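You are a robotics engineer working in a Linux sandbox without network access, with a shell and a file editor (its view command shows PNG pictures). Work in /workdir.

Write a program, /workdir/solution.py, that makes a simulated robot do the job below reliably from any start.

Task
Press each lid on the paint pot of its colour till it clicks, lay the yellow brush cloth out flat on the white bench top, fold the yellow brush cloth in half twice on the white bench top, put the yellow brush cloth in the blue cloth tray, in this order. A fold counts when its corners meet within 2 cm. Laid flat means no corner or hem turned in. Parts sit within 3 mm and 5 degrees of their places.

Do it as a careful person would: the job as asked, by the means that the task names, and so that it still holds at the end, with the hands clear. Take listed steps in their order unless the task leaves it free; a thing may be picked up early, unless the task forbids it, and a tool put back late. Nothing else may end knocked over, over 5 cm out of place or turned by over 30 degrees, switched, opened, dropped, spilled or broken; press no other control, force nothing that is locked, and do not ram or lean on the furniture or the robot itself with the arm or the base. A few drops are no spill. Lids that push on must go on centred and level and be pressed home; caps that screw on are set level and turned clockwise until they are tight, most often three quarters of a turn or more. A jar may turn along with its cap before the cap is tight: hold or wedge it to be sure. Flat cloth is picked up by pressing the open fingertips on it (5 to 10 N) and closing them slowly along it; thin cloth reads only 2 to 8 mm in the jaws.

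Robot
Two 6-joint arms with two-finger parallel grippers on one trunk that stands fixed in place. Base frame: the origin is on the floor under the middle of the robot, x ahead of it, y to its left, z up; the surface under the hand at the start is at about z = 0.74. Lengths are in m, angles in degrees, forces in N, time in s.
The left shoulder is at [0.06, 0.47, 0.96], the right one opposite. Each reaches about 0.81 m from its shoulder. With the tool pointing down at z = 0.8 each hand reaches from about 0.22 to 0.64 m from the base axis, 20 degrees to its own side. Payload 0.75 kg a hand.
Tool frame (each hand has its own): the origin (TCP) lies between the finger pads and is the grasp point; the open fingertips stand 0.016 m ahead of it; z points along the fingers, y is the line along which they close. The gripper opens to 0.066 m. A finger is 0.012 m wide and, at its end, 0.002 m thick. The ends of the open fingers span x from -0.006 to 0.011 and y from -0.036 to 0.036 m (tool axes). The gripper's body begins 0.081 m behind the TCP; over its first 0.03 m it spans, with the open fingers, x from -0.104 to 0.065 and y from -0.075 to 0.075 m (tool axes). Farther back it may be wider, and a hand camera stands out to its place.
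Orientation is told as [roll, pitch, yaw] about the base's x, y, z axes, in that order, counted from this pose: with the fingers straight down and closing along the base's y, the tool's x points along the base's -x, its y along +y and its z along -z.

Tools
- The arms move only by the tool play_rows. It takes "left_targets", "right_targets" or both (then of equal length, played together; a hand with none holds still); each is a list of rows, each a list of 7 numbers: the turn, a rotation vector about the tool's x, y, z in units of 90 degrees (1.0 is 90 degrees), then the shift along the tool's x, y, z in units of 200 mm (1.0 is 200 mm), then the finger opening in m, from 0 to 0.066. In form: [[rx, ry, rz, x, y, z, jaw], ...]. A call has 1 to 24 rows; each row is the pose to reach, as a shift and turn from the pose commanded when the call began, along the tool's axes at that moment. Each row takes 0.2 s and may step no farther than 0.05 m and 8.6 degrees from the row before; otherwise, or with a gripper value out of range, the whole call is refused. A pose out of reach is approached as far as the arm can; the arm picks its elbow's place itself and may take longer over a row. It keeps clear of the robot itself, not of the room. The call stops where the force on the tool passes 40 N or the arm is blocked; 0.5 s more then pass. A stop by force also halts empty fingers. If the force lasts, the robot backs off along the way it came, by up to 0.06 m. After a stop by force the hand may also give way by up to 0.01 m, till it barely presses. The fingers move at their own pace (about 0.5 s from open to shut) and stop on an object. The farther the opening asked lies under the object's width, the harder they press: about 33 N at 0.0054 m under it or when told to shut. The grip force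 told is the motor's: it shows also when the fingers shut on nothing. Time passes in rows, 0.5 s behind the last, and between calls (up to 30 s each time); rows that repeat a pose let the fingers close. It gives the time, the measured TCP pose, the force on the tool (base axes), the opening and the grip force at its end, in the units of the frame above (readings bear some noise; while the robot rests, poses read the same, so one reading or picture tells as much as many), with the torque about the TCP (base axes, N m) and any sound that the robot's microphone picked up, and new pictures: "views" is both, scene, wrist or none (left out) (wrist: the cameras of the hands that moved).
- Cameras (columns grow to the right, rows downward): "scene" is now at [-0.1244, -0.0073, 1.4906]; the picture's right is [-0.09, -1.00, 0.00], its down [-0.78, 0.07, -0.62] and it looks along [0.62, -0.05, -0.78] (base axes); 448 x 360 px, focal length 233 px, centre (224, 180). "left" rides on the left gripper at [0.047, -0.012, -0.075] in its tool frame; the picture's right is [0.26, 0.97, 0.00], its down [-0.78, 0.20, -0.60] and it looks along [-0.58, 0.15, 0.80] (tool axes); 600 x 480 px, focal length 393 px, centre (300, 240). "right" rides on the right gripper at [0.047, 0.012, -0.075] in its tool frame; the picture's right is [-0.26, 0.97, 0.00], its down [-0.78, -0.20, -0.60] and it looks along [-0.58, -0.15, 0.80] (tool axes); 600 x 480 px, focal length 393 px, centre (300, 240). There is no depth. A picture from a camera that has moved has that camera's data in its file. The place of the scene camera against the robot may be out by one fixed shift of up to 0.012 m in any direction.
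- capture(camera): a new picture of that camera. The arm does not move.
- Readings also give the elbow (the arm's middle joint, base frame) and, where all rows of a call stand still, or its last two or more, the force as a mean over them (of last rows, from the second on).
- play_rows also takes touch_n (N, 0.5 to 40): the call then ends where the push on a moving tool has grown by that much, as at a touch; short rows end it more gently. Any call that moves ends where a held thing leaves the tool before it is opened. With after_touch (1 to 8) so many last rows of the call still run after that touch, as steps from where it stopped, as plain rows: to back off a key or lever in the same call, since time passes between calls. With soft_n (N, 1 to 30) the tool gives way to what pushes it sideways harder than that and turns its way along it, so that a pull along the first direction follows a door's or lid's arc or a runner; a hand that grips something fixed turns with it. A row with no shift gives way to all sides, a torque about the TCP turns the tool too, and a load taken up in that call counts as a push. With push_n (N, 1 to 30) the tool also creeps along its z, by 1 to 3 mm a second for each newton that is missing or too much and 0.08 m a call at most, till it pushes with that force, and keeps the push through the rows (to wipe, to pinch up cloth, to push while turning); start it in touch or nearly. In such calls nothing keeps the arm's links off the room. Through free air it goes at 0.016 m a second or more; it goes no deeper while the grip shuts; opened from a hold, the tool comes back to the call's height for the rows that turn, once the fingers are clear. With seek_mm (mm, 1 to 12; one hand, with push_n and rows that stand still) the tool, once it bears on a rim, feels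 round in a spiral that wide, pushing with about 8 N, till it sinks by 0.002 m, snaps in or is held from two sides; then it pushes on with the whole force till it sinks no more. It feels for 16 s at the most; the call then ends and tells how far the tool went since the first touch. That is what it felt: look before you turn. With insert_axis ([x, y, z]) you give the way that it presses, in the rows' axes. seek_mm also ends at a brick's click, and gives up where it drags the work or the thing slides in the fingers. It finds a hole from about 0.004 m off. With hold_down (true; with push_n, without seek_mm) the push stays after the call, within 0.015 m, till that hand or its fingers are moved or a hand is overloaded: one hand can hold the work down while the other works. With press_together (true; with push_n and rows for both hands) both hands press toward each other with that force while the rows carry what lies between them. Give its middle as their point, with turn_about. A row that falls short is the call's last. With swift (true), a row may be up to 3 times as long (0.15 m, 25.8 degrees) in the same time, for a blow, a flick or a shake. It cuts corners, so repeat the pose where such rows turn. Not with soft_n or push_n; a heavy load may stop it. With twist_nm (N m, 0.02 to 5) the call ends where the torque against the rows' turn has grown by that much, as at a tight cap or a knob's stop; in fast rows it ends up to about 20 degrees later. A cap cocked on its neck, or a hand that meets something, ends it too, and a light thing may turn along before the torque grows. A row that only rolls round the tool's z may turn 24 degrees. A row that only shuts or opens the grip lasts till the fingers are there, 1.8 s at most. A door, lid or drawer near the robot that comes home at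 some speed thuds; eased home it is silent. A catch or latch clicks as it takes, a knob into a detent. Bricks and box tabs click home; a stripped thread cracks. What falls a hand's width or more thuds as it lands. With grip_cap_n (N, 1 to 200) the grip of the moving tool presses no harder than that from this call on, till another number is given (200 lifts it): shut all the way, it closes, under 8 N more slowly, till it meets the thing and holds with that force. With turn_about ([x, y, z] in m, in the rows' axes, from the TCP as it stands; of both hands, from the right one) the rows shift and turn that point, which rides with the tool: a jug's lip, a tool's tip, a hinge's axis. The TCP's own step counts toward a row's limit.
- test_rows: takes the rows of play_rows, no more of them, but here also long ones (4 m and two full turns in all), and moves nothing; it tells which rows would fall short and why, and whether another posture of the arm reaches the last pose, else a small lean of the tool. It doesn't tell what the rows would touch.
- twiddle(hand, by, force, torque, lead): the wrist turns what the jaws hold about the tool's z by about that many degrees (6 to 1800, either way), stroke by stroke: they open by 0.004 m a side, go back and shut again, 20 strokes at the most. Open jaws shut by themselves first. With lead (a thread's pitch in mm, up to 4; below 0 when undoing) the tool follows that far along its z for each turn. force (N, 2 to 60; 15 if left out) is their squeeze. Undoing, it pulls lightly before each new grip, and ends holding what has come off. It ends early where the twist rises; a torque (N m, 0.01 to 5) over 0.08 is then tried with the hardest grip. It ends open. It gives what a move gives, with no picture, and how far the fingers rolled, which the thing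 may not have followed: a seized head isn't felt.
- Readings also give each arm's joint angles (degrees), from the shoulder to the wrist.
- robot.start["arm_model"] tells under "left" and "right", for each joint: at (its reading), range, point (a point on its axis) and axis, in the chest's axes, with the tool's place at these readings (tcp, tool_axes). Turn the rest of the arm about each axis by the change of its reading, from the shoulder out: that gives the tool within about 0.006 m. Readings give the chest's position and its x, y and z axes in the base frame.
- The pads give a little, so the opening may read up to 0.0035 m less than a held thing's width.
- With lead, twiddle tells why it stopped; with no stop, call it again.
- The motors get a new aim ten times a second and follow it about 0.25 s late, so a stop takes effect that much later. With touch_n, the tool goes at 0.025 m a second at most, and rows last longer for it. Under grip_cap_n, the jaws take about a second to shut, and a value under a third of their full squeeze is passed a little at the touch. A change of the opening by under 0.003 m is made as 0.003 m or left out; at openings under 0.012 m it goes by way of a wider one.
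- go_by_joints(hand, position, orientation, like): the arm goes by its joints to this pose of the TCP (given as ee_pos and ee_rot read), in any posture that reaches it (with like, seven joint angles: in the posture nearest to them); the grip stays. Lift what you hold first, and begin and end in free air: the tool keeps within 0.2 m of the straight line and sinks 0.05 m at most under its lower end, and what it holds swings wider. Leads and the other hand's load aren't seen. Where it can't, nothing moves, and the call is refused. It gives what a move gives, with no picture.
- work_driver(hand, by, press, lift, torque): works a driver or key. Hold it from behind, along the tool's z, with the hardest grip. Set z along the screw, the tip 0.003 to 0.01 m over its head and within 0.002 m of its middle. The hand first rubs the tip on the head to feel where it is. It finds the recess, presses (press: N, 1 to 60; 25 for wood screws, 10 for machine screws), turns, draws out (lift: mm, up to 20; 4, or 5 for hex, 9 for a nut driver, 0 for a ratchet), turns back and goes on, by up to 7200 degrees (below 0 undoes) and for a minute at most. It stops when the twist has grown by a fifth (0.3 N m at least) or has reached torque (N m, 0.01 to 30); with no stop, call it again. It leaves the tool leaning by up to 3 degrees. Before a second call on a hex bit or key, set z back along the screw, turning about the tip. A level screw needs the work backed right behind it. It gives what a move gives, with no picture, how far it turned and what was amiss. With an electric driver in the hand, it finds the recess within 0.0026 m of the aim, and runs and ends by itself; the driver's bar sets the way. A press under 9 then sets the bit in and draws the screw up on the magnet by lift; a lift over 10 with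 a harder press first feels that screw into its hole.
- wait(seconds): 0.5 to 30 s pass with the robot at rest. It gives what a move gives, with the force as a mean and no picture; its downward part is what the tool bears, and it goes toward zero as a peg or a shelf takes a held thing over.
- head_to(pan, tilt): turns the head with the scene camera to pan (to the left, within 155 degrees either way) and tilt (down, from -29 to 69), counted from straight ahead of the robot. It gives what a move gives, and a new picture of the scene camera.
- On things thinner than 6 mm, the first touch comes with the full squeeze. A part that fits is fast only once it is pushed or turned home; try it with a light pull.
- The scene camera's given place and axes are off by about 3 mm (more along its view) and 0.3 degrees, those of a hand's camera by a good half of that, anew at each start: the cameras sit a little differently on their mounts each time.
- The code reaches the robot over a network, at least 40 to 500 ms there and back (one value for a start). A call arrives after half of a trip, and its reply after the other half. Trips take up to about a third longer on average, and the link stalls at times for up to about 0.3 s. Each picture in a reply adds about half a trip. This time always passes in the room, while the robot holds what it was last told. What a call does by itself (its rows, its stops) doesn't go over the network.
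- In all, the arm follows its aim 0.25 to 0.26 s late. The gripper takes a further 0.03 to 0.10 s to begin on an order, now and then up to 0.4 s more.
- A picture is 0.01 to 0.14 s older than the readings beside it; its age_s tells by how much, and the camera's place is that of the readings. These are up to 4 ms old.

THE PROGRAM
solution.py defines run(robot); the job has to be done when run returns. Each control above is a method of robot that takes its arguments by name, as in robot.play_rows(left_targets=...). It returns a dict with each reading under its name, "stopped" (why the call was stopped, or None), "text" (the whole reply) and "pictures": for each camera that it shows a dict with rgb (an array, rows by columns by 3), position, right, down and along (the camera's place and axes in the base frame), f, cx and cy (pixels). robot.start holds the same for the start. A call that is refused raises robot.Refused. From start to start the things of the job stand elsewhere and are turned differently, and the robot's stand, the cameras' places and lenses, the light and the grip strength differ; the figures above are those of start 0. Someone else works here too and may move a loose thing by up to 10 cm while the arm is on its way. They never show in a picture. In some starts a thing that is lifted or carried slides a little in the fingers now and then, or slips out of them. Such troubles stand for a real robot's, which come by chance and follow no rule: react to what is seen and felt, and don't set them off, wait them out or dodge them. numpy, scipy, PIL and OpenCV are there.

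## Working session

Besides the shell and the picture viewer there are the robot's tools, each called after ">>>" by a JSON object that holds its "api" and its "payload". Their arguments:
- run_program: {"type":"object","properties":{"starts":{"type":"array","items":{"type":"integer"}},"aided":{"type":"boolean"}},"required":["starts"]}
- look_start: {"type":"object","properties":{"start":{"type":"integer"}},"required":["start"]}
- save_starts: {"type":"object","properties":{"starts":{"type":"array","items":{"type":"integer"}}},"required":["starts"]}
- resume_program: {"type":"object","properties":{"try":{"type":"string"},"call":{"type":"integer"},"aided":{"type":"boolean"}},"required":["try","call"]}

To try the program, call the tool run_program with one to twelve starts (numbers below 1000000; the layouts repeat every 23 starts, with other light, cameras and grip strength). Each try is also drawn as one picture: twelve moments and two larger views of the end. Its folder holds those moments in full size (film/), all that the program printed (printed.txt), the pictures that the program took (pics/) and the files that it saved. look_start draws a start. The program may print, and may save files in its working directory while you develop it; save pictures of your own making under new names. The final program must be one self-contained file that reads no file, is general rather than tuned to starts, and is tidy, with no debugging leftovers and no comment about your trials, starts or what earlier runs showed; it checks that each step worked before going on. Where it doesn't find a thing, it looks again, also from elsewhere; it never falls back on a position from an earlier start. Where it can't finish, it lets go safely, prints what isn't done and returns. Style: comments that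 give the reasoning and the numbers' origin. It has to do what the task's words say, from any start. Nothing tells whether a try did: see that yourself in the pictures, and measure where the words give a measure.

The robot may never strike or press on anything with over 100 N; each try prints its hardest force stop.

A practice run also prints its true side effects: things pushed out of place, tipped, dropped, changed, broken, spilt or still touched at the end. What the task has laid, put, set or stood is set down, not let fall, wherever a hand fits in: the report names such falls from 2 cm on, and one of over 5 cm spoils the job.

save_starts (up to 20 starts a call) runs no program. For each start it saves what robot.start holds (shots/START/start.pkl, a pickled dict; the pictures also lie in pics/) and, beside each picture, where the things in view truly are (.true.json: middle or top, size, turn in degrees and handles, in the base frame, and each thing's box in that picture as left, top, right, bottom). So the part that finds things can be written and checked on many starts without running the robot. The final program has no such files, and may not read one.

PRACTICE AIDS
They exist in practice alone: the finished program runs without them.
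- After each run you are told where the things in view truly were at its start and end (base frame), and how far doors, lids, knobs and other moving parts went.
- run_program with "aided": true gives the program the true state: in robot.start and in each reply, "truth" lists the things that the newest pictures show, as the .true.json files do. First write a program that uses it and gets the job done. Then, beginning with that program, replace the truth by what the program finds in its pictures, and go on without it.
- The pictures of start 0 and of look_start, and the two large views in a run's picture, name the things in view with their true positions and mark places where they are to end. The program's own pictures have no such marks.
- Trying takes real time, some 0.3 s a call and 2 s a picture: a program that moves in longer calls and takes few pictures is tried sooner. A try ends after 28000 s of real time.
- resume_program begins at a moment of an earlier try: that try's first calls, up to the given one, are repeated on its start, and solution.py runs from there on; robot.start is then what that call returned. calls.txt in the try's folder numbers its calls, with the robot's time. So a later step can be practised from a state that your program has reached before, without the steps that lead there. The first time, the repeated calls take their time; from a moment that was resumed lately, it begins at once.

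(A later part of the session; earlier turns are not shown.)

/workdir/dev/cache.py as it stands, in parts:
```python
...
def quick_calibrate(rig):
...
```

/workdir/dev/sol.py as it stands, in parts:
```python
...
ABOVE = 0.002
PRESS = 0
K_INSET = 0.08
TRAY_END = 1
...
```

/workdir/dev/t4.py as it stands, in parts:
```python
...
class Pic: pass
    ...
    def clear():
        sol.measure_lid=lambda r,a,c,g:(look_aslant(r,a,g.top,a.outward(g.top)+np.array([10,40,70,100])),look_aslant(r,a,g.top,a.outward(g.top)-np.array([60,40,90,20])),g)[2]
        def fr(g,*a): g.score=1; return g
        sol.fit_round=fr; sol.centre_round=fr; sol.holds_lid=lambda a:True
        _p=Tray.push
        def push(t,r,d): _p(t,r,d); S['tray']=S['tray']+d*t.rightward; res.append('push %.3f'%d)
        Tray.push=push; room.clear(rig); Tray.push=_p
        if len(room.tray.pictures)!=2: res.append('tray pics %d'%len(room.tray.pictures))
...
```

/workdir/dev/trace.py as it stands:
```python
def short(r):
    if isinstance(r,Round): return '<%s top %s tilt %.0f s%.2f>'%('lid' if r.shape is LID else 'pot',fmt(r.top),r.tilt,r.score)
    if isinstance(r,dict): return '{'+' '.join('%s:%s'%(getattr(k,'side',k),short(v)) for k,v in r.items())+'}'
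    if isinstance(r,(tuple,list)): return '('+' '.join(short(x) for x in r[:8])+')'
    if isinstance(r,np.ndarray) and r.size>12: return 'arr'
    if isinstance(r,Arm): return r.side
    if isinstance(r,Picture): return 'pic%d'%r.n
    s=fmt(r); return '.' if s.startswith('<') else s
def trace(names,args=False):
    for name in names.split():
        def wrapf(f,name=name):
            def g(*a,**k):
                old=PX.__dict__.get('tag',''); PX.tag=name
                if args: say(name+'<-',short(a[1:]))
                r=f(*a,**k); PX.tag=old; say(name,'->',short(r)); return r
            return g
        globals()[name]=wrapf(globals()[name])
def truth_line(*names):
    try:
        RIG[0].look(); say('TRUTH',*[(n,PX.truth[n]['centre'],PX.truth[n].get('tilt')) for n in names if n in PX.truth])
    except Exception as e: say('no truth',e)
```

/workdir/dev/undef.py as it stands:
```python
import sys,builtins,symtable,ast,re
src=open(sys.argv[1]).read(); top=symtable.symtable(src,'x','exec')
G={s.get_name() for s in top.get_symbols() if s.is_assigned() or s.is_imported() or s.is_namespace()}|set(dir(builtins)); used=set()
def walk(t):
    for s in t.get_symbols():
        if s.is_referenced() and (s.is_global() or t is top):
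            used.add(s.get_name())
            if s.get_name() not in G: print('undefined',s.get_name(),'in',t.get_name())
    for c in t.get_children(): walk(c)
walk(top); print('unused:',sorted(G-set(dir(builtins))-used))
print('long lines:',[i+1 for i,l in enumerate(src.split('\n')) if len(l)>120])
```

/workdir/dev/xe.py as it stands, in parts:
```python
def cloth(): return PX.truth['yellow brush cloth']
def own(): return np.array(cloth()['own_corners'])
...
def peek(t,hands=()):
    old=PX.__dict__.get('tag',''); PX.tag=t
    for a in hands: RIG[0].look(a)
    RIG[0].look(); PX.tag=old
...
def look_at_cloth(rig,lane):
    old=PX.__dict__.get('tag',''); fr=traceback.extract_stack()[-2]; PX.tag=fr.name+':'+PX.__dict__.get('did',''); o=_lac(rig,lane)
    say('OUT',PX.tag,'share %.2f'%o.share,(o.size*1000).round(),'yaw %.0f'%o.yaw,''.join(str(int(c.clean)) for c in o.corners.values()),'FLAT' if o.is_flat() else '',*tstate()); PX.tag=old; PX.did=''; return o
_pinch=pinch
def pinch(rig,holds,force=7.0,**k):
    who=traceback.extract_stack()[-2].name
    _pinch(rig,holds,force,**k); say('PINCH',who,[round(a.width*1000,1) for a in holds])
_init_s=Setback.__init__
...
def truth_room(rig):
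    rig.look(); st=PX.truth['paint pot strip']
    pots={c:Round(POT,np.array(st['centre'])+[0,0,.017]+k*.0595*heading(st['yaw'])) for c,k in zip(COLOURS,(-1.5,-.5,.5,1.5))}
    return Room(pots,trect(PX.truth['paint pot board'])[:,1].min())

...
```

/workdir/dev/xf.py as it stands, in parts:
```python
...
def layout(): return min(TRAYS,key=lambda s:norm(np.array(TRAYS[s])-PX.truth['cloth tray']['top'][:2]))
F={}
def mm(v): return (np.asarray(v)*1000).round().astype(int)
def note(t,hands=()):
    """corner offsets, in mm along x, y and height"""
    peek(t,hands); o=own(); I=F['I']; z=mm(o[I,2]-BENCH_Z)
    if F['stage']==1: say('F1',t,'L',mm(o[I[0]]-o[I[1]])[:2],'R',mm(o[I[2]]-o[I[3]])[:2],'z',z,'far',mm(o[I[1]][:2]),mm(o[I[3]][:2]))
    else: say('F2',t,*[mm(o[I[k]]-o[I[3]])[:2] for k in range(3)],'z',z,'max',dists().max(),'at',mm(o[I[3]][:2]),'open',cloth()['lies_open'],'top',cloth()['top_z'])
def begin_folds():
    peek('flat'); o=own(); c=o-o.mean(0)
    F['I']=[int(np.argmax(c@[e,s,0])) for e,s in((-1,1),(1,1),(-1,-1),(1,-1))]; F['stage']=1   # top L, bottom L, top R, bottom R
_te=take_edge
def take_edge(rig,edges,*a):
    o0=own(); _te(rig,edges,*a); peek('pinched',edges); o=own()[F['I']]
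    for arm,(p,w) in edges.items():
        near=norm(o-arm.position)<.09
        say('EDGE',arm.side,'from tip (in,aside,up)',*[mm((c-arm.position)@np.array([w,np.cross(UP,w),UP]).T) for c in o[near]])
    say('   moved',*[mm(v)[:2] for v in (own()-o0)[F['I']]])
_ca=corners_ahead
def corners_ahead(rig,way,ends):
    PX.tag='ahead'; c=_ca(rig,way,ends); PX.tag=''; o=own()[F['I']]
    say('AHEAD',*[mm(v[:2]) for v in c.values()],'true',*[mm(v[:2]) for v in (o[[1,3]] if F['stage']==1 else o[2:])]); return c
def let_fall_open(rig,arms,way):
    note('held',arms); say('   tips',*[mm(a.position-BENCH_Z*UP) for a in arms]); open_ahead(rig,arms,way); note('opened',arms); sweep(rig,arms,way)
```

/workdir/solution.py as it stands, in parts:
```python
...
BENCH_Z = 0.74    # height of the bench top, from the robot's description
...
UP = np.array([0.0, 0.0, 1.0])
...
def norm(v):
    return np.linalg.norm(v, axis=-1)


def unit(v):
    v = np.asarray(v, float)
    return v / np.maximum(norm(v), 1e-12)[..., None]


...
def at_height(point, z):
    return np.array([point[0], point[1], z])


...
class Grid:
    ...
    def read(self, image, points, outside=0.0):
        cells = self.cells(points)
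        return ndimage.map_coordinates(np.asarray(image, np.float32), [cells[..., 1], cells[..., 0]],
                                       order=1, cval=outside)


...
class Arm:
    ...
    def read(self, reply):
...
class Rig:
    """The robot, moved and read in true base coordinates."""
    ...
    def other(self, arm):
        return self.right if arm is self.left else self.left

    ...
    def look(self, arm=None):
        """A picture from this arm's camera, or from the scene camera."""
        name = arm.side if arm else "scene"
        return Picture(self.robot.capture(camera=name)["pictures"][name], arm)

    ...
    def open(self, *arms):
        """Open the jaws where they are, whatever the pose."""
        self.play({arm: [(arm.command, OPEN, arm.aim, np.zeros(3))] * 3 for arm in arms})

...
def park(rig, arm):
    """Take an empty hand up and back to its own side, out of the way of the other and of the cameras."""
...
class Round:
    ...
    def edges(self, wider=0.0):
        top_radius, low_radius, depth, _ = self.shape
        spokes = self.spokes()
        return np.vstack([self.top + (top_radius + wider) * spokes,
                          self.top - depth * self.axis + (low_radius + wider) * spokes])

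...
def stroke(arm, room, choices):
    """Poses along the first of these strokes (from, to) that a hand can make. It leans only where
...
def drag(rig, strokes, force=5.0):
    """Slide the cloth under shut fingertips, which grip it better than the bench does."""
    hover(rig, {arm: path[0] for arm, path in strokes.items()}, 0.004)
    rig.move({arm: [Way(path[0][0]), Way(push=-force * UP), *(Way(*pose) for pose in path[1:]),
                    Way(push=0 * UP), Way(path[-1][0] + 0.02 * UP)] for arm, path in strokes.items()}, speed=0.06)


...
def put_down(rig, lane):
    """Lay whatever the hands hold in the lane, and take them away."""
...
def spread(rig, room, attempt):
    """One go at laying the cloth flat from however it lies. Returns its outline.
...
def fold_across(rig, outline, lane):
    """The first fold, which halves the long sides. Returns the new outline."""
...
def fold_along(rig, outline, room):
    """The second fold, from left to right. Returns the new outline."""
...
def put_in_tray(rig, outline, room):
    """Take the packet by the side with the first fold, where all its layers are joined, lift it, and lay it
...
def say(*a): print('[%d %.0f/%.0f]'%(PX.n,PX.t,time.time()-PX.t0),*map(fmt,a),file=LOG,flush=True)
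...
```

```bash
cd /workdir && cat src/57_room.py src/60_unfold.py
```

```text
# ---------------------------------------------------------------- room on the bench
# The cloth is spread in a lane between the board and the tray that is hardly wider than itself.
# What stands in that lane is slid aside, and put back at the end.

PITCH, STRIP_END = 0.06, 0.03   # from pot to pot, and from an end pot's middle to the strip's end
BOARD_LEVEL, BOARD_LENGTH = 0.749, 0.26
TRAY_FLOOR, TRAY_RIM, TRAY_SIZE = 0.744, 0.764, np.array([0.23, 0.29])


def uncover_pots(rig):
    """Find lids and pots, after dragging the heaped cloth off the strip if it lies on it.
    Returns them, and the pictures."""
    for drags_left in (3, 2, 1, 0):
        pictures = survey(rig)
        lids, pots = lids_and_pots(pictures)
        with suppress(Setback):
            outline = look_at_cloth(rig, -0.05)
            # A pot that doesn't show may be under the cloth, next to one that does.
            reach = 0.028 + PITCH * (len(pots) < len(COLOURS))
            if drags_left and any(norm((outline.points - pot.top)[:, :2]).min() < reach for pot in pots.values()):
                drag(rig, {rig.right: stroke(rig.right, None, [(outline.widest(), outline.widest() - 0.07 * LEFT)])})
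                park(rig, rig.right)
                continue
        park(rig, rig.right)
        return lids, pots, pictures


def board_edge(rig, pictures):
    """The y of the board's right edge; if no board shows from anywhere, none is in the way."""
    for aside in (-0.06, 0.04, None):
        board = box_in(pictures, is_wood, BOARD_LEVEL, (-0.1, 0.55))
        if aside is None or board is not None and abs(np.ptp(board[:, 1]) - BOARD_LENGTH) < 0.04:
            return np.inf if board is None else board[:, 1].min()
        pictures = pictures + survey(rig, aside)
        park(rig, rig.left)


class Tray:
    """The tray, as the right hand sees it from the front and from the left."""

    def __init__(self, rig):
        arm, self.pictures = rig.right, []
        for hand in rig.arms:
            park(rig, hand)
        corners = box_in([rig.look()], is_blue, TRAY_RIM, (-0.8, 0.0))
        for yaws in ((0, -90), (-45, 45), (60, -20)):
            middle = at_height(arm.aimed[0] + 0.12 * AHEAD if corners is None else corners.mean(0), 1.04)
            # The camera looks past the fingers at what lies 0.2 m ahead of them.
            self.pictures += look_from(rig, arm, [(middle - 0.19 * heading(yaw), tool_axes(yaw, -10, yaw)) for yaw in yaws])
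            corners = box_in(self.pictures, is_blue, TRAY_RIM, (-0.8, 0.0))
            if has_size(corners, TRAY_SIZE, 0.03):
                break
        else:
            raise Setback("the tray isn't seen")
        self.middle, self.left_end = corners.mean(0), corners[:, 1].max()
        short = min(np.diff(corners[:3], axis=0), key=norm)
        self.rightward = unit(short) * -np.sign(short[1])   # along its short sides

    def inside(self, points):
        """How far points lie inside the rim; below 0 outside."""
        offsets = (points - self.middle) @ np.array([self.rightward, np.cross(UP, self.rightward)]).T
        return (TRAY_SIZE / 2 - abs(offsets)).min(-1)

    def push(self, rig, distance):
        """Slide it to the right, or back, by its right wall; two spread fingertips keep it from turning."""
        arm, way = rig.right, np.sign(distance) * self.rightward
        wall = at_height(self.middle + TRAY_SIZE[0] / 2 * self.rightward, TRAY_FLOOR + 0.008)
        rig.travel(arm, wall - 0.03 * way, tool_axes(bearing(-self.rightward)), OVER_ALL, OPEN)
        end = wall + (abs(distance) - 0.01) * way   # the fingers' and the wall's thickness
        rig.move({arm: [Way(end), Way(end - 0.01 * way), Way(at_height(end - 0.01 * way, OVER_ALL))]}, speed=0.04)


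class Room:
    """The lane, and what has been moved to make it."""

    def __init__(self, pots, board):
        self.pots, self.board = pots, board
        self.strip_shift = np.zeros(3)
        self.tray = self.tray_home = None

    @property
    def strip_end(self):
        return min(pot.top[1] for pot in self.pots.values()) - STRIP_END

    @property
    def left(self):
        return min(self.board, self.strip_end)

    @property
    def lane(self):
        """The y of its middle. It leaves 3 cm beside the cloth, whose left edge the right hand has to reach."""
        return min(self.left - SHORT / 2 - 0.03, -0.085)

    def is_clear(self, points, margin=0.015):
        """Whether fingertips along these points stay off the strip and the tray's rim."""
        off_pots = all(norm((points - pot.top)[:, :2]).min() > 0.045 for pot in self.pots.values())
        return off_pots and abs(self.tray.inside(points)).min() > margin

    def slide_strip(self, rig, shift):
        """Lead it by a lid near its middle; lifting by 1 mm spares the board the arm's weight."""
        arm = rig.left
        colour, pot = sorted(self.pots.items(), key=lambda item: item[1].top[1])[-2]
        park(rig, rig.right)
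        for _ in range(3):
            lid = measure_lid(rig, arm, colour, Round(LID, pot.top + LID_SINK * pot.axis, pot.axis))
            if lid and grip_lid(rig, arm, lid, np.eye(3), -90, self.pots.values(), 0.001) is not None:
                break
        else:
            raise Setback("the strip of pots couldn't be moved")
        start = arm.position
        rig.shift(arm, shift, speed=0.05)
        moved = at_height(arm.position - start, 0) * holds_lid(arm)
        let_go(rig, arm)
        park(rig, arm)
        self.strip_shift += moved
        for pot in self.pots.values():
            pot.top = pot.top + moved

    def clear(self, rig):
        if self.board - 0.2 < self.strip_end < self.board - 0.02:
            # Along itself till it ends with the board, and 1 cm in from the board's far edge.
            self.slide_strip(rig, (self.board + 0.005 - self.strip_end) * LEFT - 0.01 * AHEAD)
        for pushes_left in (2, 1, 0):
            try:
                self.tray = Tray(rig)
            except Setback:
                if self.tray is None:
                    raise
                return   # the cloth lies over it
            self.tray_home = self.tray.middle if self.tray_home is None else self.tray_home
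            lack = self.tray.left_end - (self.lane - SHORT / 2 - 0.055)
            if lack < 0.012 or not pushes_left:
                return
            self.tray.push(rig, lack)

    def restore(self, rig):
        """Slide back what has come 3 cm or more off its place."""
        if norm(self.strip_shift) > 0.03:   # 1 cm short, for it may have been about to tip off the board
            self.slide_strip(rig, 0.01 * unit(self.strip_shift) - self.strip_shift)
        for _ in range(2):
            off = 0.0 if self.tray is None else (self.tray.middle - self.tray_home) @ self.tray.rightward
            if off > 0.03:
                self.tray.push(rig, 0.005 - off)
                self.tray = Tray(rig)


# ---------------------------------------------------------------- from a heap to the corners of a short side

TAIL_LEVEL = 0.89                      # a level hand at this height clears the pots
HANG = np.array([0.45, -0.03, 1.37])   # both hands reach under this, and the cloth hangs free
DIAGONAL = 0.41                        # opposite corners hang 0.43 m or more apart, neighbours 0.39 at most
# Ways to offer the jaws to a hanging corner. They grip only over the last 2.5 cm of the fingers.
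OFFERS = ((0, 0.016, 0.025), (40, 0.014, 0.033), (0, 0.006, 0.038), (-30, 0.014, 0.033))


def corner_grips(arm, tip, inward):
    """The poses that close along a corner's diagonal, the outer finger on its very tip."""
    point = tip + (OPEN / 2 + 0.004) * inward
    outward = arm.outward(point)
    yaw = outward + wrap(bearing(inward) + 90 - outward, 180)
    return grips(arm, point, yaw + np.array([0, 15, -15, 30, -30]))


def pick_up(rig, outline, room, attempt):
    """Pinch the heap at one of its sharpest tips, which mostly are corners of the cloth, or else well
    inside it; later attempts try other places first. Returns the arm that holds it."""
    inner = outline.points[np.argsort(-outline.depth)[:2000:200]]
    places = outline.tips()[:2] + [(point - OPEN / 2 * way, way) for point in inner for way in (AHEAD, LEFT)]
    for tip, inward in places[(0, 0, 2, 1)[attempt % 4]:]:
        for arm in rig.arms if tip[1] > 0.03 else rig.arms[::-1]:
            pose = next(corner_grips(arm, tip, inward), None)
            if pose and room.is_clear(pose[0] + np.outer(np.linspace(-0.035, 0.035, 5), pose[1][:, 1])):
                park(rig, rig.other(arm))
                pinch(rig, {arm: pose})
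                still_held(arm)
                return arm
    raise Setback("the cloth is out of reach")


def lowest_ray(picture):
    """The ray to the lowest point of the hanging cloth, or None if that is hidden."""
    pixels = np.argwhere(largest(cloth_pixels(picture)[0]))[:, ::-1]
    if len(pixels) < 300:
        return None
    rays = unit(picture.rays(pixels))
    lowest = rays[:, 2] < rays[:, 2].min() + 0.004
    u, v = pixels[lowest].mean(0).round().astype(int)
    if grow(np.pad(picture.hidden(), 1, constant_values=1), 5)[v + 1, u + 1]:
        return None
    return unit(rays[lowest].mean(0))


def tail_view(arm, tail, aside):
    """The pose from which the camera, under the fingers, is level with `tail`."""
    aside *= -arm.sign
    return tail - 0.19 * heading(arm.outward(tail) + aside), facing(arm, tail, 68, aside)


def sight_tail(rig, arm):
    """The line from this hand's camera to the cloth's lowest point, if that shows."""
    picture = rig.look(arm)
    ray = lowest_ray(picture)
    return [] if ray is None else [(picture.position, ray)]


def meeting_point(lines, top):
    """Where the lines of sight meet; if they don't tell, straight under `top`."""
    if not lines:
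        raise Setback("the hanging cloth isn't seen")
    across = [np.eye(3) - np.outer(ray, ray) for _, ray in lines] + [0.002 * np.diag([1, 1, 0])]
    through = [origin for origin, _ in lines] + [top]
    return np.linalg.solve(sum(across), sum(a @ p for a, p in zip(across, through)))


def hang(rig, arm, height):
    position = at_height(HANG, height)
    rig.go(arm, position, facing(arm, position), speed=0.2)
    still_held(arm)


def take_tail(rig, holder, aside, within, overlap):
    """With the other hand, grip the lowest point of the cloth that hangs from `holder`: `within` behind
    the fingertips and `overlap` past them. Returns how far that point is from the holder's fingertips."""
    arm = rig.other(holder)
    lines = sight_tail(rig, arm)
    while not lines and holder.position[2] > 1.15:   # a short tail hangs above the picture
        hang(rig, holder, holder.position[2] - 0.13)
        lines = sight_tail(rig, arm)
    tail = meeting_point(lines, holder.position)
    hang(rig, holder, min(HANG[2], holder.position[2] + TAIL_LEVEL - tail[2]))
    tail[2] = TAIL_LEVEL
    lines = []
    for angle in (0, aside) if aside else (28, 0):
        rig.go(arm, *tail_view(arm, tail, angle))
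        lines += sight_tail(rig, arm)
    tail = meeting_point(lines, holder.position)
    length = norm(tail - holder.position)
    if tail[2] < TAIL_LEVEL - 0.04:
        raise Setback("the cloth hangs too low")
    # Fingers that come from the side push the cloth away, so it is lowered in between them.
    way = heading(arm.outward(tail) - arm.sign * aside)
    under = tail - 0.022 * UP + within * way
    rig.move({arm: [Way(under - 0.12 * way, facing(arm, tail, 80, -arm.sign * aside), OPEN), Way(under)]})
    rig.shift(holder, -(0.022 + overlap) * UP, speed=0.1)
    rig.go(arm, jaw=0.0)
    return length


def side_by_side(rig, holder, length, lane):
    """Bring up the hand that has just taken the tail, with slack in the cloth."""
    arm, half = rig.other(holder), np.clip(0.35 * length, 0.045, 0.105)
    places = {hand: np.array([HANG[0], lane + hand.sign * half, 1.03]) for hand in rig.arms}
    rig.move({arm: [Way(places[arm], facing(arm, places[arm], 80))],
              holder: [Way(places[holder] + half * UP, facing(holder, places[holder]))]}, 0.2)
    return places


def hand_over(rig, holder, length, lane):
    """Leave the cloth to the hand that has taken its tail."""
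    arm = rig.other(holder)
    places = side_by_side(rig, holder, length, lane)
    if length > 0.27:
        # Cloth that falls on the pots snags there, so it is let go of high up, if it is
        # long enough for the other hand to turn its fingers down first.
        rig.swing(arm, places[arm] + 0.12 * UP, facing(arm, places[arm], 20))
        rig.move({hand: [Way(places[hand] + 0.3 * UP, facing(hand, places[hand]))] for hand in rig.arms}, 0.2)
    still_held(arm)
    rig.go(holder, jaw=OPEN)
    rig.go(holder, [0.36, 0.3 * holder.sign, 1.2], tool_axes(), speed=0.2)
    if length <= 0.27:
        rig.swing(arm, places[arm] + 0.15 * UP, facing(arm, places[arm], 20))
    hang(rig, arm, HANG[2])
    park(rig, holder)


def hold_diagonal(rig, holder, lane):
    """From a hold anywhere on the cloth to two opposite corners: the lowest point of a hanging
    cloth is a corner, and the lowest under a corner is the opposite one. Returns their distance."""
    rig.rise(holder, 1.0)
    hang(rig, holder, HANG[2])
    # The first hold may be on an edge, from which the cloth hangs almost as long as from a corner.
    for enough in (DIAGONAL + 0.03, DIAGONAL, DIAGONAL, DIAGONAL):
        arm = rig.other(holder)
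        view = tail_view(arm, at_height(HANG, TAIL_LEVEL + 0.025), 0)
        rig.swing(arm, *view)   # the wrist has to bend the other way, which it can only by its joints
        rig.wait()
        for aside, within, overlap in OFFERS:
            length = take_tail(rig, holder, aside, within, overlap)
            if holding(arm, 0.0006):
                break
            rig.move({arm: [Way(jaw=OPEN), Way(*tail_view(arm, arm.aimed[0] + 0.04 * UP, aside)), Way(*view)]})
            rig.shift(holder, 0.05 * UP)
        else:
            raise Setback("the hanging corner escapes the fingers")
        if length > enough:
            places = side_by_side(rig, holder, length, lane)
            rig.swing(arm, places[arm] + 0.12 * UP, facing(arm, places[arm], 20))
            still_held(*rig.arms)
            return length
        hand_over(rig, holder, length, lane)
        holder = arm
    raise Setback("no two opposite corners were found")


def shake(rig, middle, apart, give):
    slack, taut = (middle, abreast(rig, apart - give, 25)), (middle, abreast(rig, apart, 25))
    lead(rig, taut)
    lead(rig, slack, taut, slack, taut, speed=0.7, swift=True)
    still_held(*rig.arms)


def lay_flaps(rig, length, lane):
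    """The other two corners hang from the stretched diagonal as flaps. Trail them onto the bench.
    Returns the tip of the left one, which shares a short side with the left hand, and the way into it."""
    taut = abreast(rig, length)
    for _ in range(3):
        shake(rig, [0.4, lane, 1.06], length + 0.005, 0.2)
        lead(rig, ([0.28, lane, 1.01], taut), ([0.52, lane, 0.84], taut))
        still_held(*rig.arms)
        points = spots(largest(cloth_plan([rig.look()])[0]))
        # By the cloth's proportions it lies 0.085 m left of the middle and trails by 0.1 m or more.
        flap = points[(abs(points[:, 1] - lane - 0.085) < 0.055) & (points[:, 0] < 0.5)]
        if len(flap) > 500:
            return tip_of(flap, -AHEAD)
    raise Setback("the cloth's free corners don't hang down")


def hold_short_side(rig, length, lane):
    """From the diagonal to the two ends of a short side."""
    tip, inward = lay_flaps(rig, length, lane)
    arm = rig.right
    # The corner that is let go of goes away from the flap, so as not to fall on it.
    rig.shift(arm, 0.06 * AHEAD + 0.06 * LEFT - 0.02 * UP)
    lift_off(rig, arm, jaw=OPEN)
    rig.go(rig.left, axes=side_on(rig.left, 35))
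    for _ in range(3):
        position, axes = first(corner_grips(arm, tip, inward))
        rig.travel(arm, position - 0.15 * axes[:, 2] + 0.05 * axes[:, 0], axes, OVER_ALL, OPEN)
        points = spots(cloth_plan([rig.look(arm)])[0])
        points = points[norm(points - tip) < 0.08]
        if len(points) < 100:
            raise Setback("a corner isn't where it was")
        tip, inward = tip_of(points, -inward)
        pinch(rig, {arm: first(corner_grips(arm, tip, inward))})
        if holding(arm, 0.0006):
            break
    still_held(*rig.arms)
```

```bash
cd /workdir && cat src/70_flat.py src/90_run.py dev/proxy.py
```

```text
# ---------------------------------------------------------------- laying the cloth flat

BENCH_EDGE = 0.21   # x of the bench's front edge
NEAR_EDGE = 0.268   # where the cloth's near edge is laid


def stretch(rig, middle):
    """Draw the hands apart till the cloth between them is taut; the soft wrists then give by
    about 3 mm for each newton. Returns their distance."""
    for apart in np.arange(0.18, SHORT, 0.025):
        lead(rig, (middle, abreast(rig, apart, 25)), speed=0.2)
        span = norm(rig.left.position - rig.right.position)
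        if span < apart - 0.008:
            break
    return span + 0.01


def lay_out(rig, lane):
    """Lift the held short side till the cloth hangs free, shake down what lies over it,
    lay the cloth from far to near, and let go of it at the bench's edge."""
    lead(rig, ([0.4, lane, 0.98], abreast(rig, 0.18, 25)), speed=0.2)
    apart = stretch(rig, [0.4, lane, 1.2])
    shake(rig, [0.4, lane, 1.2], apart + 0.01, 0.11)
    stance = abreast(rig, apart)
    lay(rig, stance, [0.675, lane], [0.27, lane], LONG - 0.05)
    lead(rig, ([0.232, lane, BENCH_Z + 0.02], turned(stance, turn(np.radians(28) * LEFT))), speed=0.08)
    lift_off(rig, *rig.arms, jaw=OPEN)


def take_near_end(rig, outline):
    """Pinch the hem at both near corners, the outer finger just on the cloth."""
    along = unit(outline.corner(-1, 1) - outline.corner(-1, -1))
    inward = np.cross(along, UP)
    points = {arm: outline.corner(-1, arm.sign) + (OPEN / 2 + 0.003) * inward - arm.sign * 0.014 * along
              for arm in rig.arms}
    deeper = max(0.0, ROBOT_FRONT + 0.078 - min(point[0] for point in points.values()))
    pinch(rig, {arm: grip_along(arm, points[arm] + deeper * inward, inward) for arm in rig.arms})
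    still_held(*rig.arms)


def across_at(outline, x):
    """For each side, points of the cloth at this x, from its edge to its middle."""
    ys = outline.points[(abs(outline.points[:, 0] - x) < PLAN.step) & (outline.depth > 0.02), 1]
    if not len(ys):
        raise Setback("the cloth doesn't reach the bench's edge")
    return {1: np.linspace([x, ys.max(), 0], [x, ys.mean() + 0.06, 0], 4),
            -1: np.linspace([x, ys.min(), 0], [x, ys.mean() - 0.06, 0], 4)}


def hang_over_edge(rig, outline, room):
    """Slide the near end over the bench's edge, where it hangs out straight. Two thirds of the
    cloth's length stay on top and hold it there. Returns how far it was moved."""
    far = min(outline.corner(1, side)[0] for side in (1, -1))
    total = max(far - (BENCH_EDGE + 2 / 3 * LONG), 0.0)
    count, moved = int(np.ceil(total / 0.1)), 0.0
    for _ in range(count):   # a longer piece would ruck up ahead of the fingers
        step = total / count
        points = across_at(outline, BENCH_EDGE + 0.02 + step + moved)
        drag(rig, {arm: stroke(arm, room, [(point - moved * AHEAD, point - (moved + step) * AHEAD)
                                           for point in points[arm.sign]]) for arm in rig.arms})
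        moved += step
    return moved


def draw_back(rig, outline, room, moved):
    """Draw the cloth by its far corners to its place in the lane."""
    tips, lane = {side: outline.corner(1, side) - moved * AHEAD for side in (1, -1)}, room.lane
    along = unit(tips[1] - tips[-1])
    half = min(norm(tips[1] - tips[-1]), SHORT) / 2 + 0.003
    drag(rig, {arm: stroke(arm, room, [(tips[arm.sign] + back * np.cross(UP, along) - arm.sign * inset * along,
                                        np.array([NEAR_EDGE + LONG - back, lane + arm.sign * (half - inset), 0]))
                                       for inset in (0.025, 0.05, 0.08) for back in (0.03, 0.045, 0.06, 0.08, 0.1)])
               for arm in rig.arms})


def is_ready(outline, lane):
    """Whether it lies flat, and in its place in the lane."""
    off = outline.points.mean(0)[:2] - [NEAR_EDGE + LONG / 2, lane]
    room_for_hands = min(outline.corner(-1, side)[0] for side in (1, -1)) > ROBOT_FRONT + 0.068
    return outline.is_flat() and abs(outline.yaw) < 8 and norm(off) < 0.035 and room_for_hands


def straighten(rig, outline, room):
    """Hang the rumpled near end over the edge and draw it back; once more if it alone is still at fault."""
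    for _ in range(2):
        draw_back(rig, outline, room, hang_over_edge(rig, outline, room))
        outline = look_at_cloth(rig, room.lane)
        if outline.clean_end(-1) or not outline.clean_end(1):
            break
    return outline


def spread(rig, room, attempt):
    """One go at laying the cloth flat from however it lies. Returns its outline.

    Laid down by a short side, the trailing end comes out straight and the held end rumpled; that one is
    then straightened over the bench's edge. A corner that was held twisted leaves a flap along the side;
    for that the cloth is taken by its near end and laid again. Creases that outlast this call for a new start."""
    lane = room.lane
    outline = look_at_cloth(rig, lane)
    if not outline.is_flat() or attempt % 3 == 2:
        hold_short_side(rig, hold_diagonal(rig, pick_up(rig, outline, room, attempt), lane), lane)
        for relays_left in (1, 0):
            lay_out(rig, lane)
            outline = look_at_cloth(rig, lane)
            if outline.share < 0.5:
                break
            outline = straighten(rig, outline, room)
            if outline.is_flat() or not relays_left or outline.width(-1) < SHORT - 0.04:
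                break
            take_near_end(rig, outline)
    for _ in range(2):
        if outline.is_flat() and not is_ready(outline, lane):
            draw_back(rig, outline, room, 0.0)
            outline = look_at_cloth(rig, lane)
    if not is_ready(outline, lane):
        raise Setback("the cloth doesn't lie flat")
    return outline


# ---------------------------------------------------------------- the job

STEPS = ("lids pressed on the pots", "cloth laid flat", "cloth folded twice", "cloth put in the tray")
TIME_LIMIT = 3000   # s; one go at the cloth takes about 400


def do_cloth(rig, room, done):
    """Whatever goes wrong with the cloth, the remedy is to spread it out afresh."""
    for attempt in itertools.count():
        del done[1:]
        try:
            room.clear(rig)
            outline = spread(rig, room, attempt)
            done.append(STEPS[1])
            outline = fold_along(rig, fold_across(rig, outline, room.lane), room)
            done.append(STEPS[2])
            put_in_tray(rig, outline, room)
            return done.append(STEPS[3])
        except Setback:
            if rig.reply["t"] > TIME_LIMIT or attempt == 20:
                raise
            put_down(rig, room.lane)


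def run(robot):
    rig, room, done = Rig(robot), None, []
    try:
        calibrate(rig)
        lids, pots, pictures = uncover_pots(rig)
        close_pots(rig, lids, pots)
        done.append(STEPS[0])
        room = Room(pots, board_edge(rig, pictures))
        do_cloth(rig, room, done)
    except (Setback, robot.Refused) as trouble:
        print(f"Not done: {', '.join(STEPS[len(done):])} ({trouble}).")
    put_down(rig, room.lane if room else 0.0)
    if room:
        try:
            room.restore(rig)
        except (Setback, robot.Refused) as trouble:
            print(f"Not done: strip and tray slid back to their places ({trouble}).")
        put_down(rig, room.lane)


# ==== development only
import pickle, time, builtins, traceback, os
class Proxy:
    def __init__(s,robot):
        s._r=robot; s.start=robot.start; s.Refused=robot.Refused; s.log=[('start',{},dict(robot.start))]; s.truth={}; s.t0=time.time(); s.n=0; s.states={}
        s._note(robot.start)
    def _note(s,r):
        s.t=r.get('t',getattr(s,'t',0))
        for t in r.get('truth') or []: s.truth[t['name']]=t
    def __getattr__(s,name):
        def call(**kw):
            s.n+=1
            if time.time()-s.t0>CAP[0]: raise TimeUp()
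            if RIG: s.states[s.n-1]={a.side:(a.aim,a.command,a.jaw,a.push) for a in RIG[0].arms}
            try: r=getattr(s._r,name)(**kw)
            except s.Refused: s.log.append((name,kw,{})); raise
            s._note(r); d=dict(r)
            if d.get('pictures'): d['pictures']={c:{k:v for k,v in p.items() if k!='rgb'} for c,p in d['pictures'].items()}
            s.log.append((name,kw,d))
            if 'left_ee_pos' in r:
                extra=[x for x in r['text'].split('\n') if not x.startswith(('left','right','t:','chest','head pan','stops so far'))]
                if extra: say('   >>',' | '.join(extra)[:200])
            return r
        return call
LOG=open('log.txt','w'); PX=None; PICS=[]; NOTES=[]
def fmt(a):
    if isinstance(a,np.ndarray): return np.array2string(a,precision=4,suppress_small=True,max_line_width=200).replace('\n','')
    if isinstance(a,(float,np.floating)): return '%.4g'%a
    if isinstance(a,(list,tuple)): return '['+', '.join(fmt(x) for x in a)+']'
    return str(a)
def say(*a): print('[%d %.0f/%.0f]'%(PX.n,PX.t,time.time()-PX.t0),*map(fmt,a),file=LOG,flush=True)
_look=Rig.look
def _look2(s,arm=None):
    p=_look(s,arm); p.n=PX.n; p.truth={t['name']:t for t in PX.log[-1][2].get('truth') or []}; p.tag=getattr(PX,'__dict__').get('tag','')
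    d={k:v for k,v in p.__dict__.items() if k in('focal','centre','told','position','axes','joints','width','tip','tool','n','truth','tag')}
    d['png']=cv2.imencode('.jpg',p.rgb,[1,96,cv2.IMWRITE_JPEG_SAMPLING_FACTOR,cv2.IMWRITE_JPEG_SAMPLING_FACTOR_444])[1]; d['side']=arm.side if arm else 'scene'; PICS.append(d); return p
Rig.look=_look2
def tag(t): PX.tag=t; say('##',t)
def dump():
    if RIG: PX.states[PX.n]={a.side:(a.aim,a.command,a.jaw,a.push) for a in RIG[0].arms}
    out=PICS
    st={k:v for k,v in PX.start.items() if k!='pictures'}
    pickle.dump(dict(pics=out,calls=PX.log[1:],states=PX.states,n0=PX.__dict__.get('n0',0),start=st,notes=NOTES,arms={a.side:(a.error,a.white,a.fingers) for a in RIG[0].arms} if RIG else None),open('log.pkl','wb'))
RIG=[]
_init=Rig.__init__
def _init2(s,r): _init(s,r); RIG.append(s)
Rig.__init__=_init2
JOB=run; CAP=[1e9]
class TimeUp(BaseException): pass
def run(robot):
    global PX
    PX=Proxy(robot)
    try: main(PX)
    except TimeUp: say('TIME UP'); print('dev time cap')
    except Exception: say(traceback.format_exc()); print(traceback.format_exc().strip().split("\n")[-1][-90:])
    finally:
        import resource; say('end, MB',resource.getrusage(0).ru_maxrss//1024); dump()

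def resumed(robot):
    """Rig for a resumed try; STATES comes from dev/mkstate.py. None when the try begins afresh."""
    if robot.start.get('t',1)==0: return None
    import base64,zlib
    r=robot._r.wait(seconds=.5); S=pickle.loads(zlib.decompress(base64.b85decode(STATES)))
    s=min(S,key=lambda s:abs(s['t']-r['t'])+1000*norm(np.array(s['pos'])-np.r_[r['left_ee_pos'],r['right_ee_pos']]))
    robot.start=s['start']; robot.n=s['n']+1; robot.n0=s['n']+1; rig=Rig(robot); rig.take(r); robot._note(r)
    for a in rig.arms:
        a.error,a.white,a.fingers=s['arms'][a.side]
        if s['state']: a.aim,a.command,a.jaw,a.push=s['state'][a.side]
        else: a.aim=a.q.copy(); rig.swing(a,a.position,a.axes)
    say('resumed',s['run'],s['n']); return rig
```

```bash
cd /workdir && python3 - <<'E'
s=open('dev/xf.py').read()
i=s.index('_te=take_edge')
s=s[:i]+'''_te=take_edge
def take_edge(rig,edges,*a):
    o0=own(); pin=_te(rig,edges,*a); peek('pinched',edges); o=own()[F['I']]
    for arm,(p,w) in edges.items():
        near=norm(o-arm.position)<.13
        say('EDGE',arm.side,'pin %.3f'%pin,'from tip (in,aside,up)',*[mm((c-arm.position)@np.array([w,np.cross(UP,w),UP]).T) for c in o[near]])
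    say('   moved',*[mm(v)[:2] for v in (own()-o0)[F['I']]]); return pin
_fc=far_corners
def far_corners(rig,lane):
    PX.tag='ahead'; c=_fc(rig,lane); rig.look(); PX.tag=''; o=own()[F['I']]
    say('AHEAD',*[mm(v[:2]) for v in c.values()],'true',*[mm(v[:2]) for v in o[[1,3]]]); return c
_ro=roll_out
def roll_out(rig,places,way,layers):
    note('held',places); say('   tips',*[mm(a.position-BENCH_Z*UP) for a in places]); _ro(rig,places,way,layers)
_le=lay_edge
def lay_edge(rig,places,path):
    _le(rig,places,path)
'''
open('dev/xf.py','w').write(s)
s=open('dev/xe.py').read()
s=s.replace("def pinch(rig,holds,force=7.0,**k):","def pinch(rig,holds,*a,**k):").replace("_pinch(rig,holds,force,**k)","_pinch(rig,holds,*a,**k)")
open('dev/xe.py','w').write(s)
E
cat > dev/x21.py <<'E'
trace('')
did('fold_across fold_along')
def tap_test(rig,room):
    peek('flat'); o=own(); say('RAISED',mm(o[:,2]-BENCH_Z),'open',cloth()['lies_open'],'top',cloth()['top_z'])
    did=False
    for c in o[o[:,2]>BENCH_Z+.008]:
        arm=rig.left if c[1]>o[:,1].mean() else rig.right
        w=unit(at_height(o.mean(0)-c,0)); park(rig,rig.other(arm))
        with suppress(Setback):
            drag(rig,{arm:stroke(arm,None,[(c+.025*w,c-.012*w)])},2.5); did=True
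    if did:
        out=look_at_cloth(rig,room.lane); say('TAPPED',mm(own()[:,2]-BENCH_Z),'open',cloth()['lies_open'],'top',cloth()['top_z']); return out
def main(robot):
    global INSET,PRESS,ABOVE,K_INSET,TRAY_END
    CAP[0]=2750
    rig=Rig(robot); quick_calibrate(rig); room=truth_room(rig); k=[0,1,2,5,6,9,11,12,14,15,16,22].index(layout()); cycle=0
    for attempt in range(20):
        n=k+5*cycle
        INSET=(.02,.05)[n%2]; PRESS=(0,6)[n//2%2]; ABOVE=.002; K_INSET=(.055,.08,.10)[n%3]; TRAY_END=(1,-1)[n//3%2]
        try:
            room.clear(rig); o=spread(rig,room,attempt)
            o=tap_test(rig,room) or o
            cycle+=1; say('VARIANT',layout(),'INSET',INSET,'PRESS',PRESS,'K',K_INSET,'END',TRAY_END)
            begin_folds()
            o=fold_across(rig,o,room.lane); note('folded')
            F['stage']=2
            o=fold_along(rig,o,room); note('folded')
            try: put_in_tray(rig,o,room)
            finally: note('in tray')
        except Setback: pass
        except robot.Refused as e: say('REFUSED',e)
        put_down(rig,room.lane)
E
./build.sh dev/trace.py dev/cache.py dev/xe.py dev/xf.py dev/x21.py; cd dev; python3 undef.py ../solution.py; cat t4.py | head -60
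```

```text
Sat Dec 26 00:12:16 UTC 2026
unused: ['JOB', 'builtins', 'os', 'resumed', 'tag', 'truth_line']
long lines: [316, 877, 1490, 2107, 2120, 2123, 2129, 2136, 2137, 2138, 2145, 2173, 2175, 2195, 2219, 2222, 2223, 2230, 2254, 2259, 2267, 2275, 2276, 2279, 2285, 2308, 2312]
from fake import *
from lay2 import things,rect as trect
import sol,sys,traceback
rig=fake('023_start2')
rig.settle=lambda *a,**k:0
def swing_to(arm,q,h):
    rig.keep_apart({arm:np.linspace(arm.aim,q,20)}); arm.aim=arm.q=q
rig.swing_to=swing_to
worst=[99,9,9]
def play(rows,**k):
    for a,r in rows.items():
        a.command,a.jaw,a.aim,a.push=r[-1]; a.q=a.aim; a.width=.002 if a.jaw==0 else a.jaw
        p=[np.degrees(x[2][4]) for x in r]; worst[0]=min(worst[0],min(np.abs(p)))
        for x in r:
            p,ax=a.true_pose(x[2]); b=p+BODY@ax.T; worst[2]=min(worst[2],b[:,2].min())
            if not np.all((b[:,0]>ROBOT_FRONT)|(b[:,2]>ROBOT_FRONT_TOP)): print('BODY',a.side,p.round(3)); break
    worst[1]=min(worst[1],gap(rig.left.aimed,rig.right.aimed))
rig.play=play
def filled(corners):
    return cv2.fillPoly(np.zeros(PLAN.shape,np.uint8),[np.round(PLAN.cells(corners)).astype(np.int32)],1)>0
def corners(x0,x1,y,w,yaw=0):
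    c=np.array([(x0+x1)/2,y,0]); return np.array([c+i*heading(yaw)*(x1-x0)/2+j*heading(yaw+90)*w/2 for i,j in((1,1),(1,-1),(-1,-1),(-1,1))])
def rect(*a): return Outline(filled(corners(*a)))
def home():
    for a in rig.arms: a.aim=a.q=a.joints_for(np.array([.38,y+a.sign*.3,1.04]),side_on(a,-10)); a.jaw=OPEN
res=[]
def T(name,f):
    home(); worst[:]=99,9,9
    try:
        f()
        if worst[0]<12 or worst[1]<.008 or worst[2]<.79: res.append('%s p%.0f g%.3f b%.3f'%(name,*worst))
    except Setback as e: res.append('%s FAIL %s %s'%(name,str(e)[:22],' '.join('%s:%d'%(x.name,x.lineno) for x in traceback.extract_tb(e.__traceback__)[2:4])))
def shut(*arms):
    for a in arms or rig.arms: a.jaw=0;a.width=.002
S={}
class Pic: pass
rig.look=lambda a=None:(S.setdefault('looks',[]).append(a),Pic())[1]
sol.box_in=lambda *a:S['tray']
sol.cloth_plan=lambda *a,**k:(S['mask'],None)
def lac(r,l):
    rig.move({arm:[Way(at_height(arm.aimed[0],max(arm.aimed[0][2],.9)),jaw=OPEN)] for arm in rig.arms})
    for arm in sorted(rig.arms,key=lambda arm:-arm.sign*(arm.aimed[0][1]-l)): rig.swing(arm,[.38,l+arm.sign*.3,1.04],side_on(arm,-10))
    return S['next']
sol.look_at_cloth=lac
def tail(r,arm):
    h=r.other(arm); t=h.position-S['L'][0]*UP; return [(arm.position,unit(t-arm.position))] if abs(t[2]-.915)<.16 else []
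sol.sight_tail=tail
_tt=sol.take_tail
def tt(*a):
    r=_tt(*a); S['L'].pop(0); return r
sol.take_tail=tt
_ca=sol.far_corners; VIEWS=[]
def ca(r,lane):
    c=_ca(r,lane)
    for a in r.arms:
        p,ax=a.aimed; cam=p+ax@[.047,-.012*a.sign,-.091]; C=ax@np.array([[.26*a.sign,.97,0],[-.78,.2*a.sign,-.6],[-.58,.15*a.sign,.8]]).T
        def px(P): l=(P-cam)@C; return (l[...,:2]/l[...,2:].clip(.001)*393+[300,240]).clip(-3000,3000).astype(np.int32)
        VIEWS.append([px(c[r.other(a)]+d).tolist() for d in ([0,0,0],[.03,0,0],[0,.03,0],[0,-.03,0])])
    return c
sol.far_corners=ca
```

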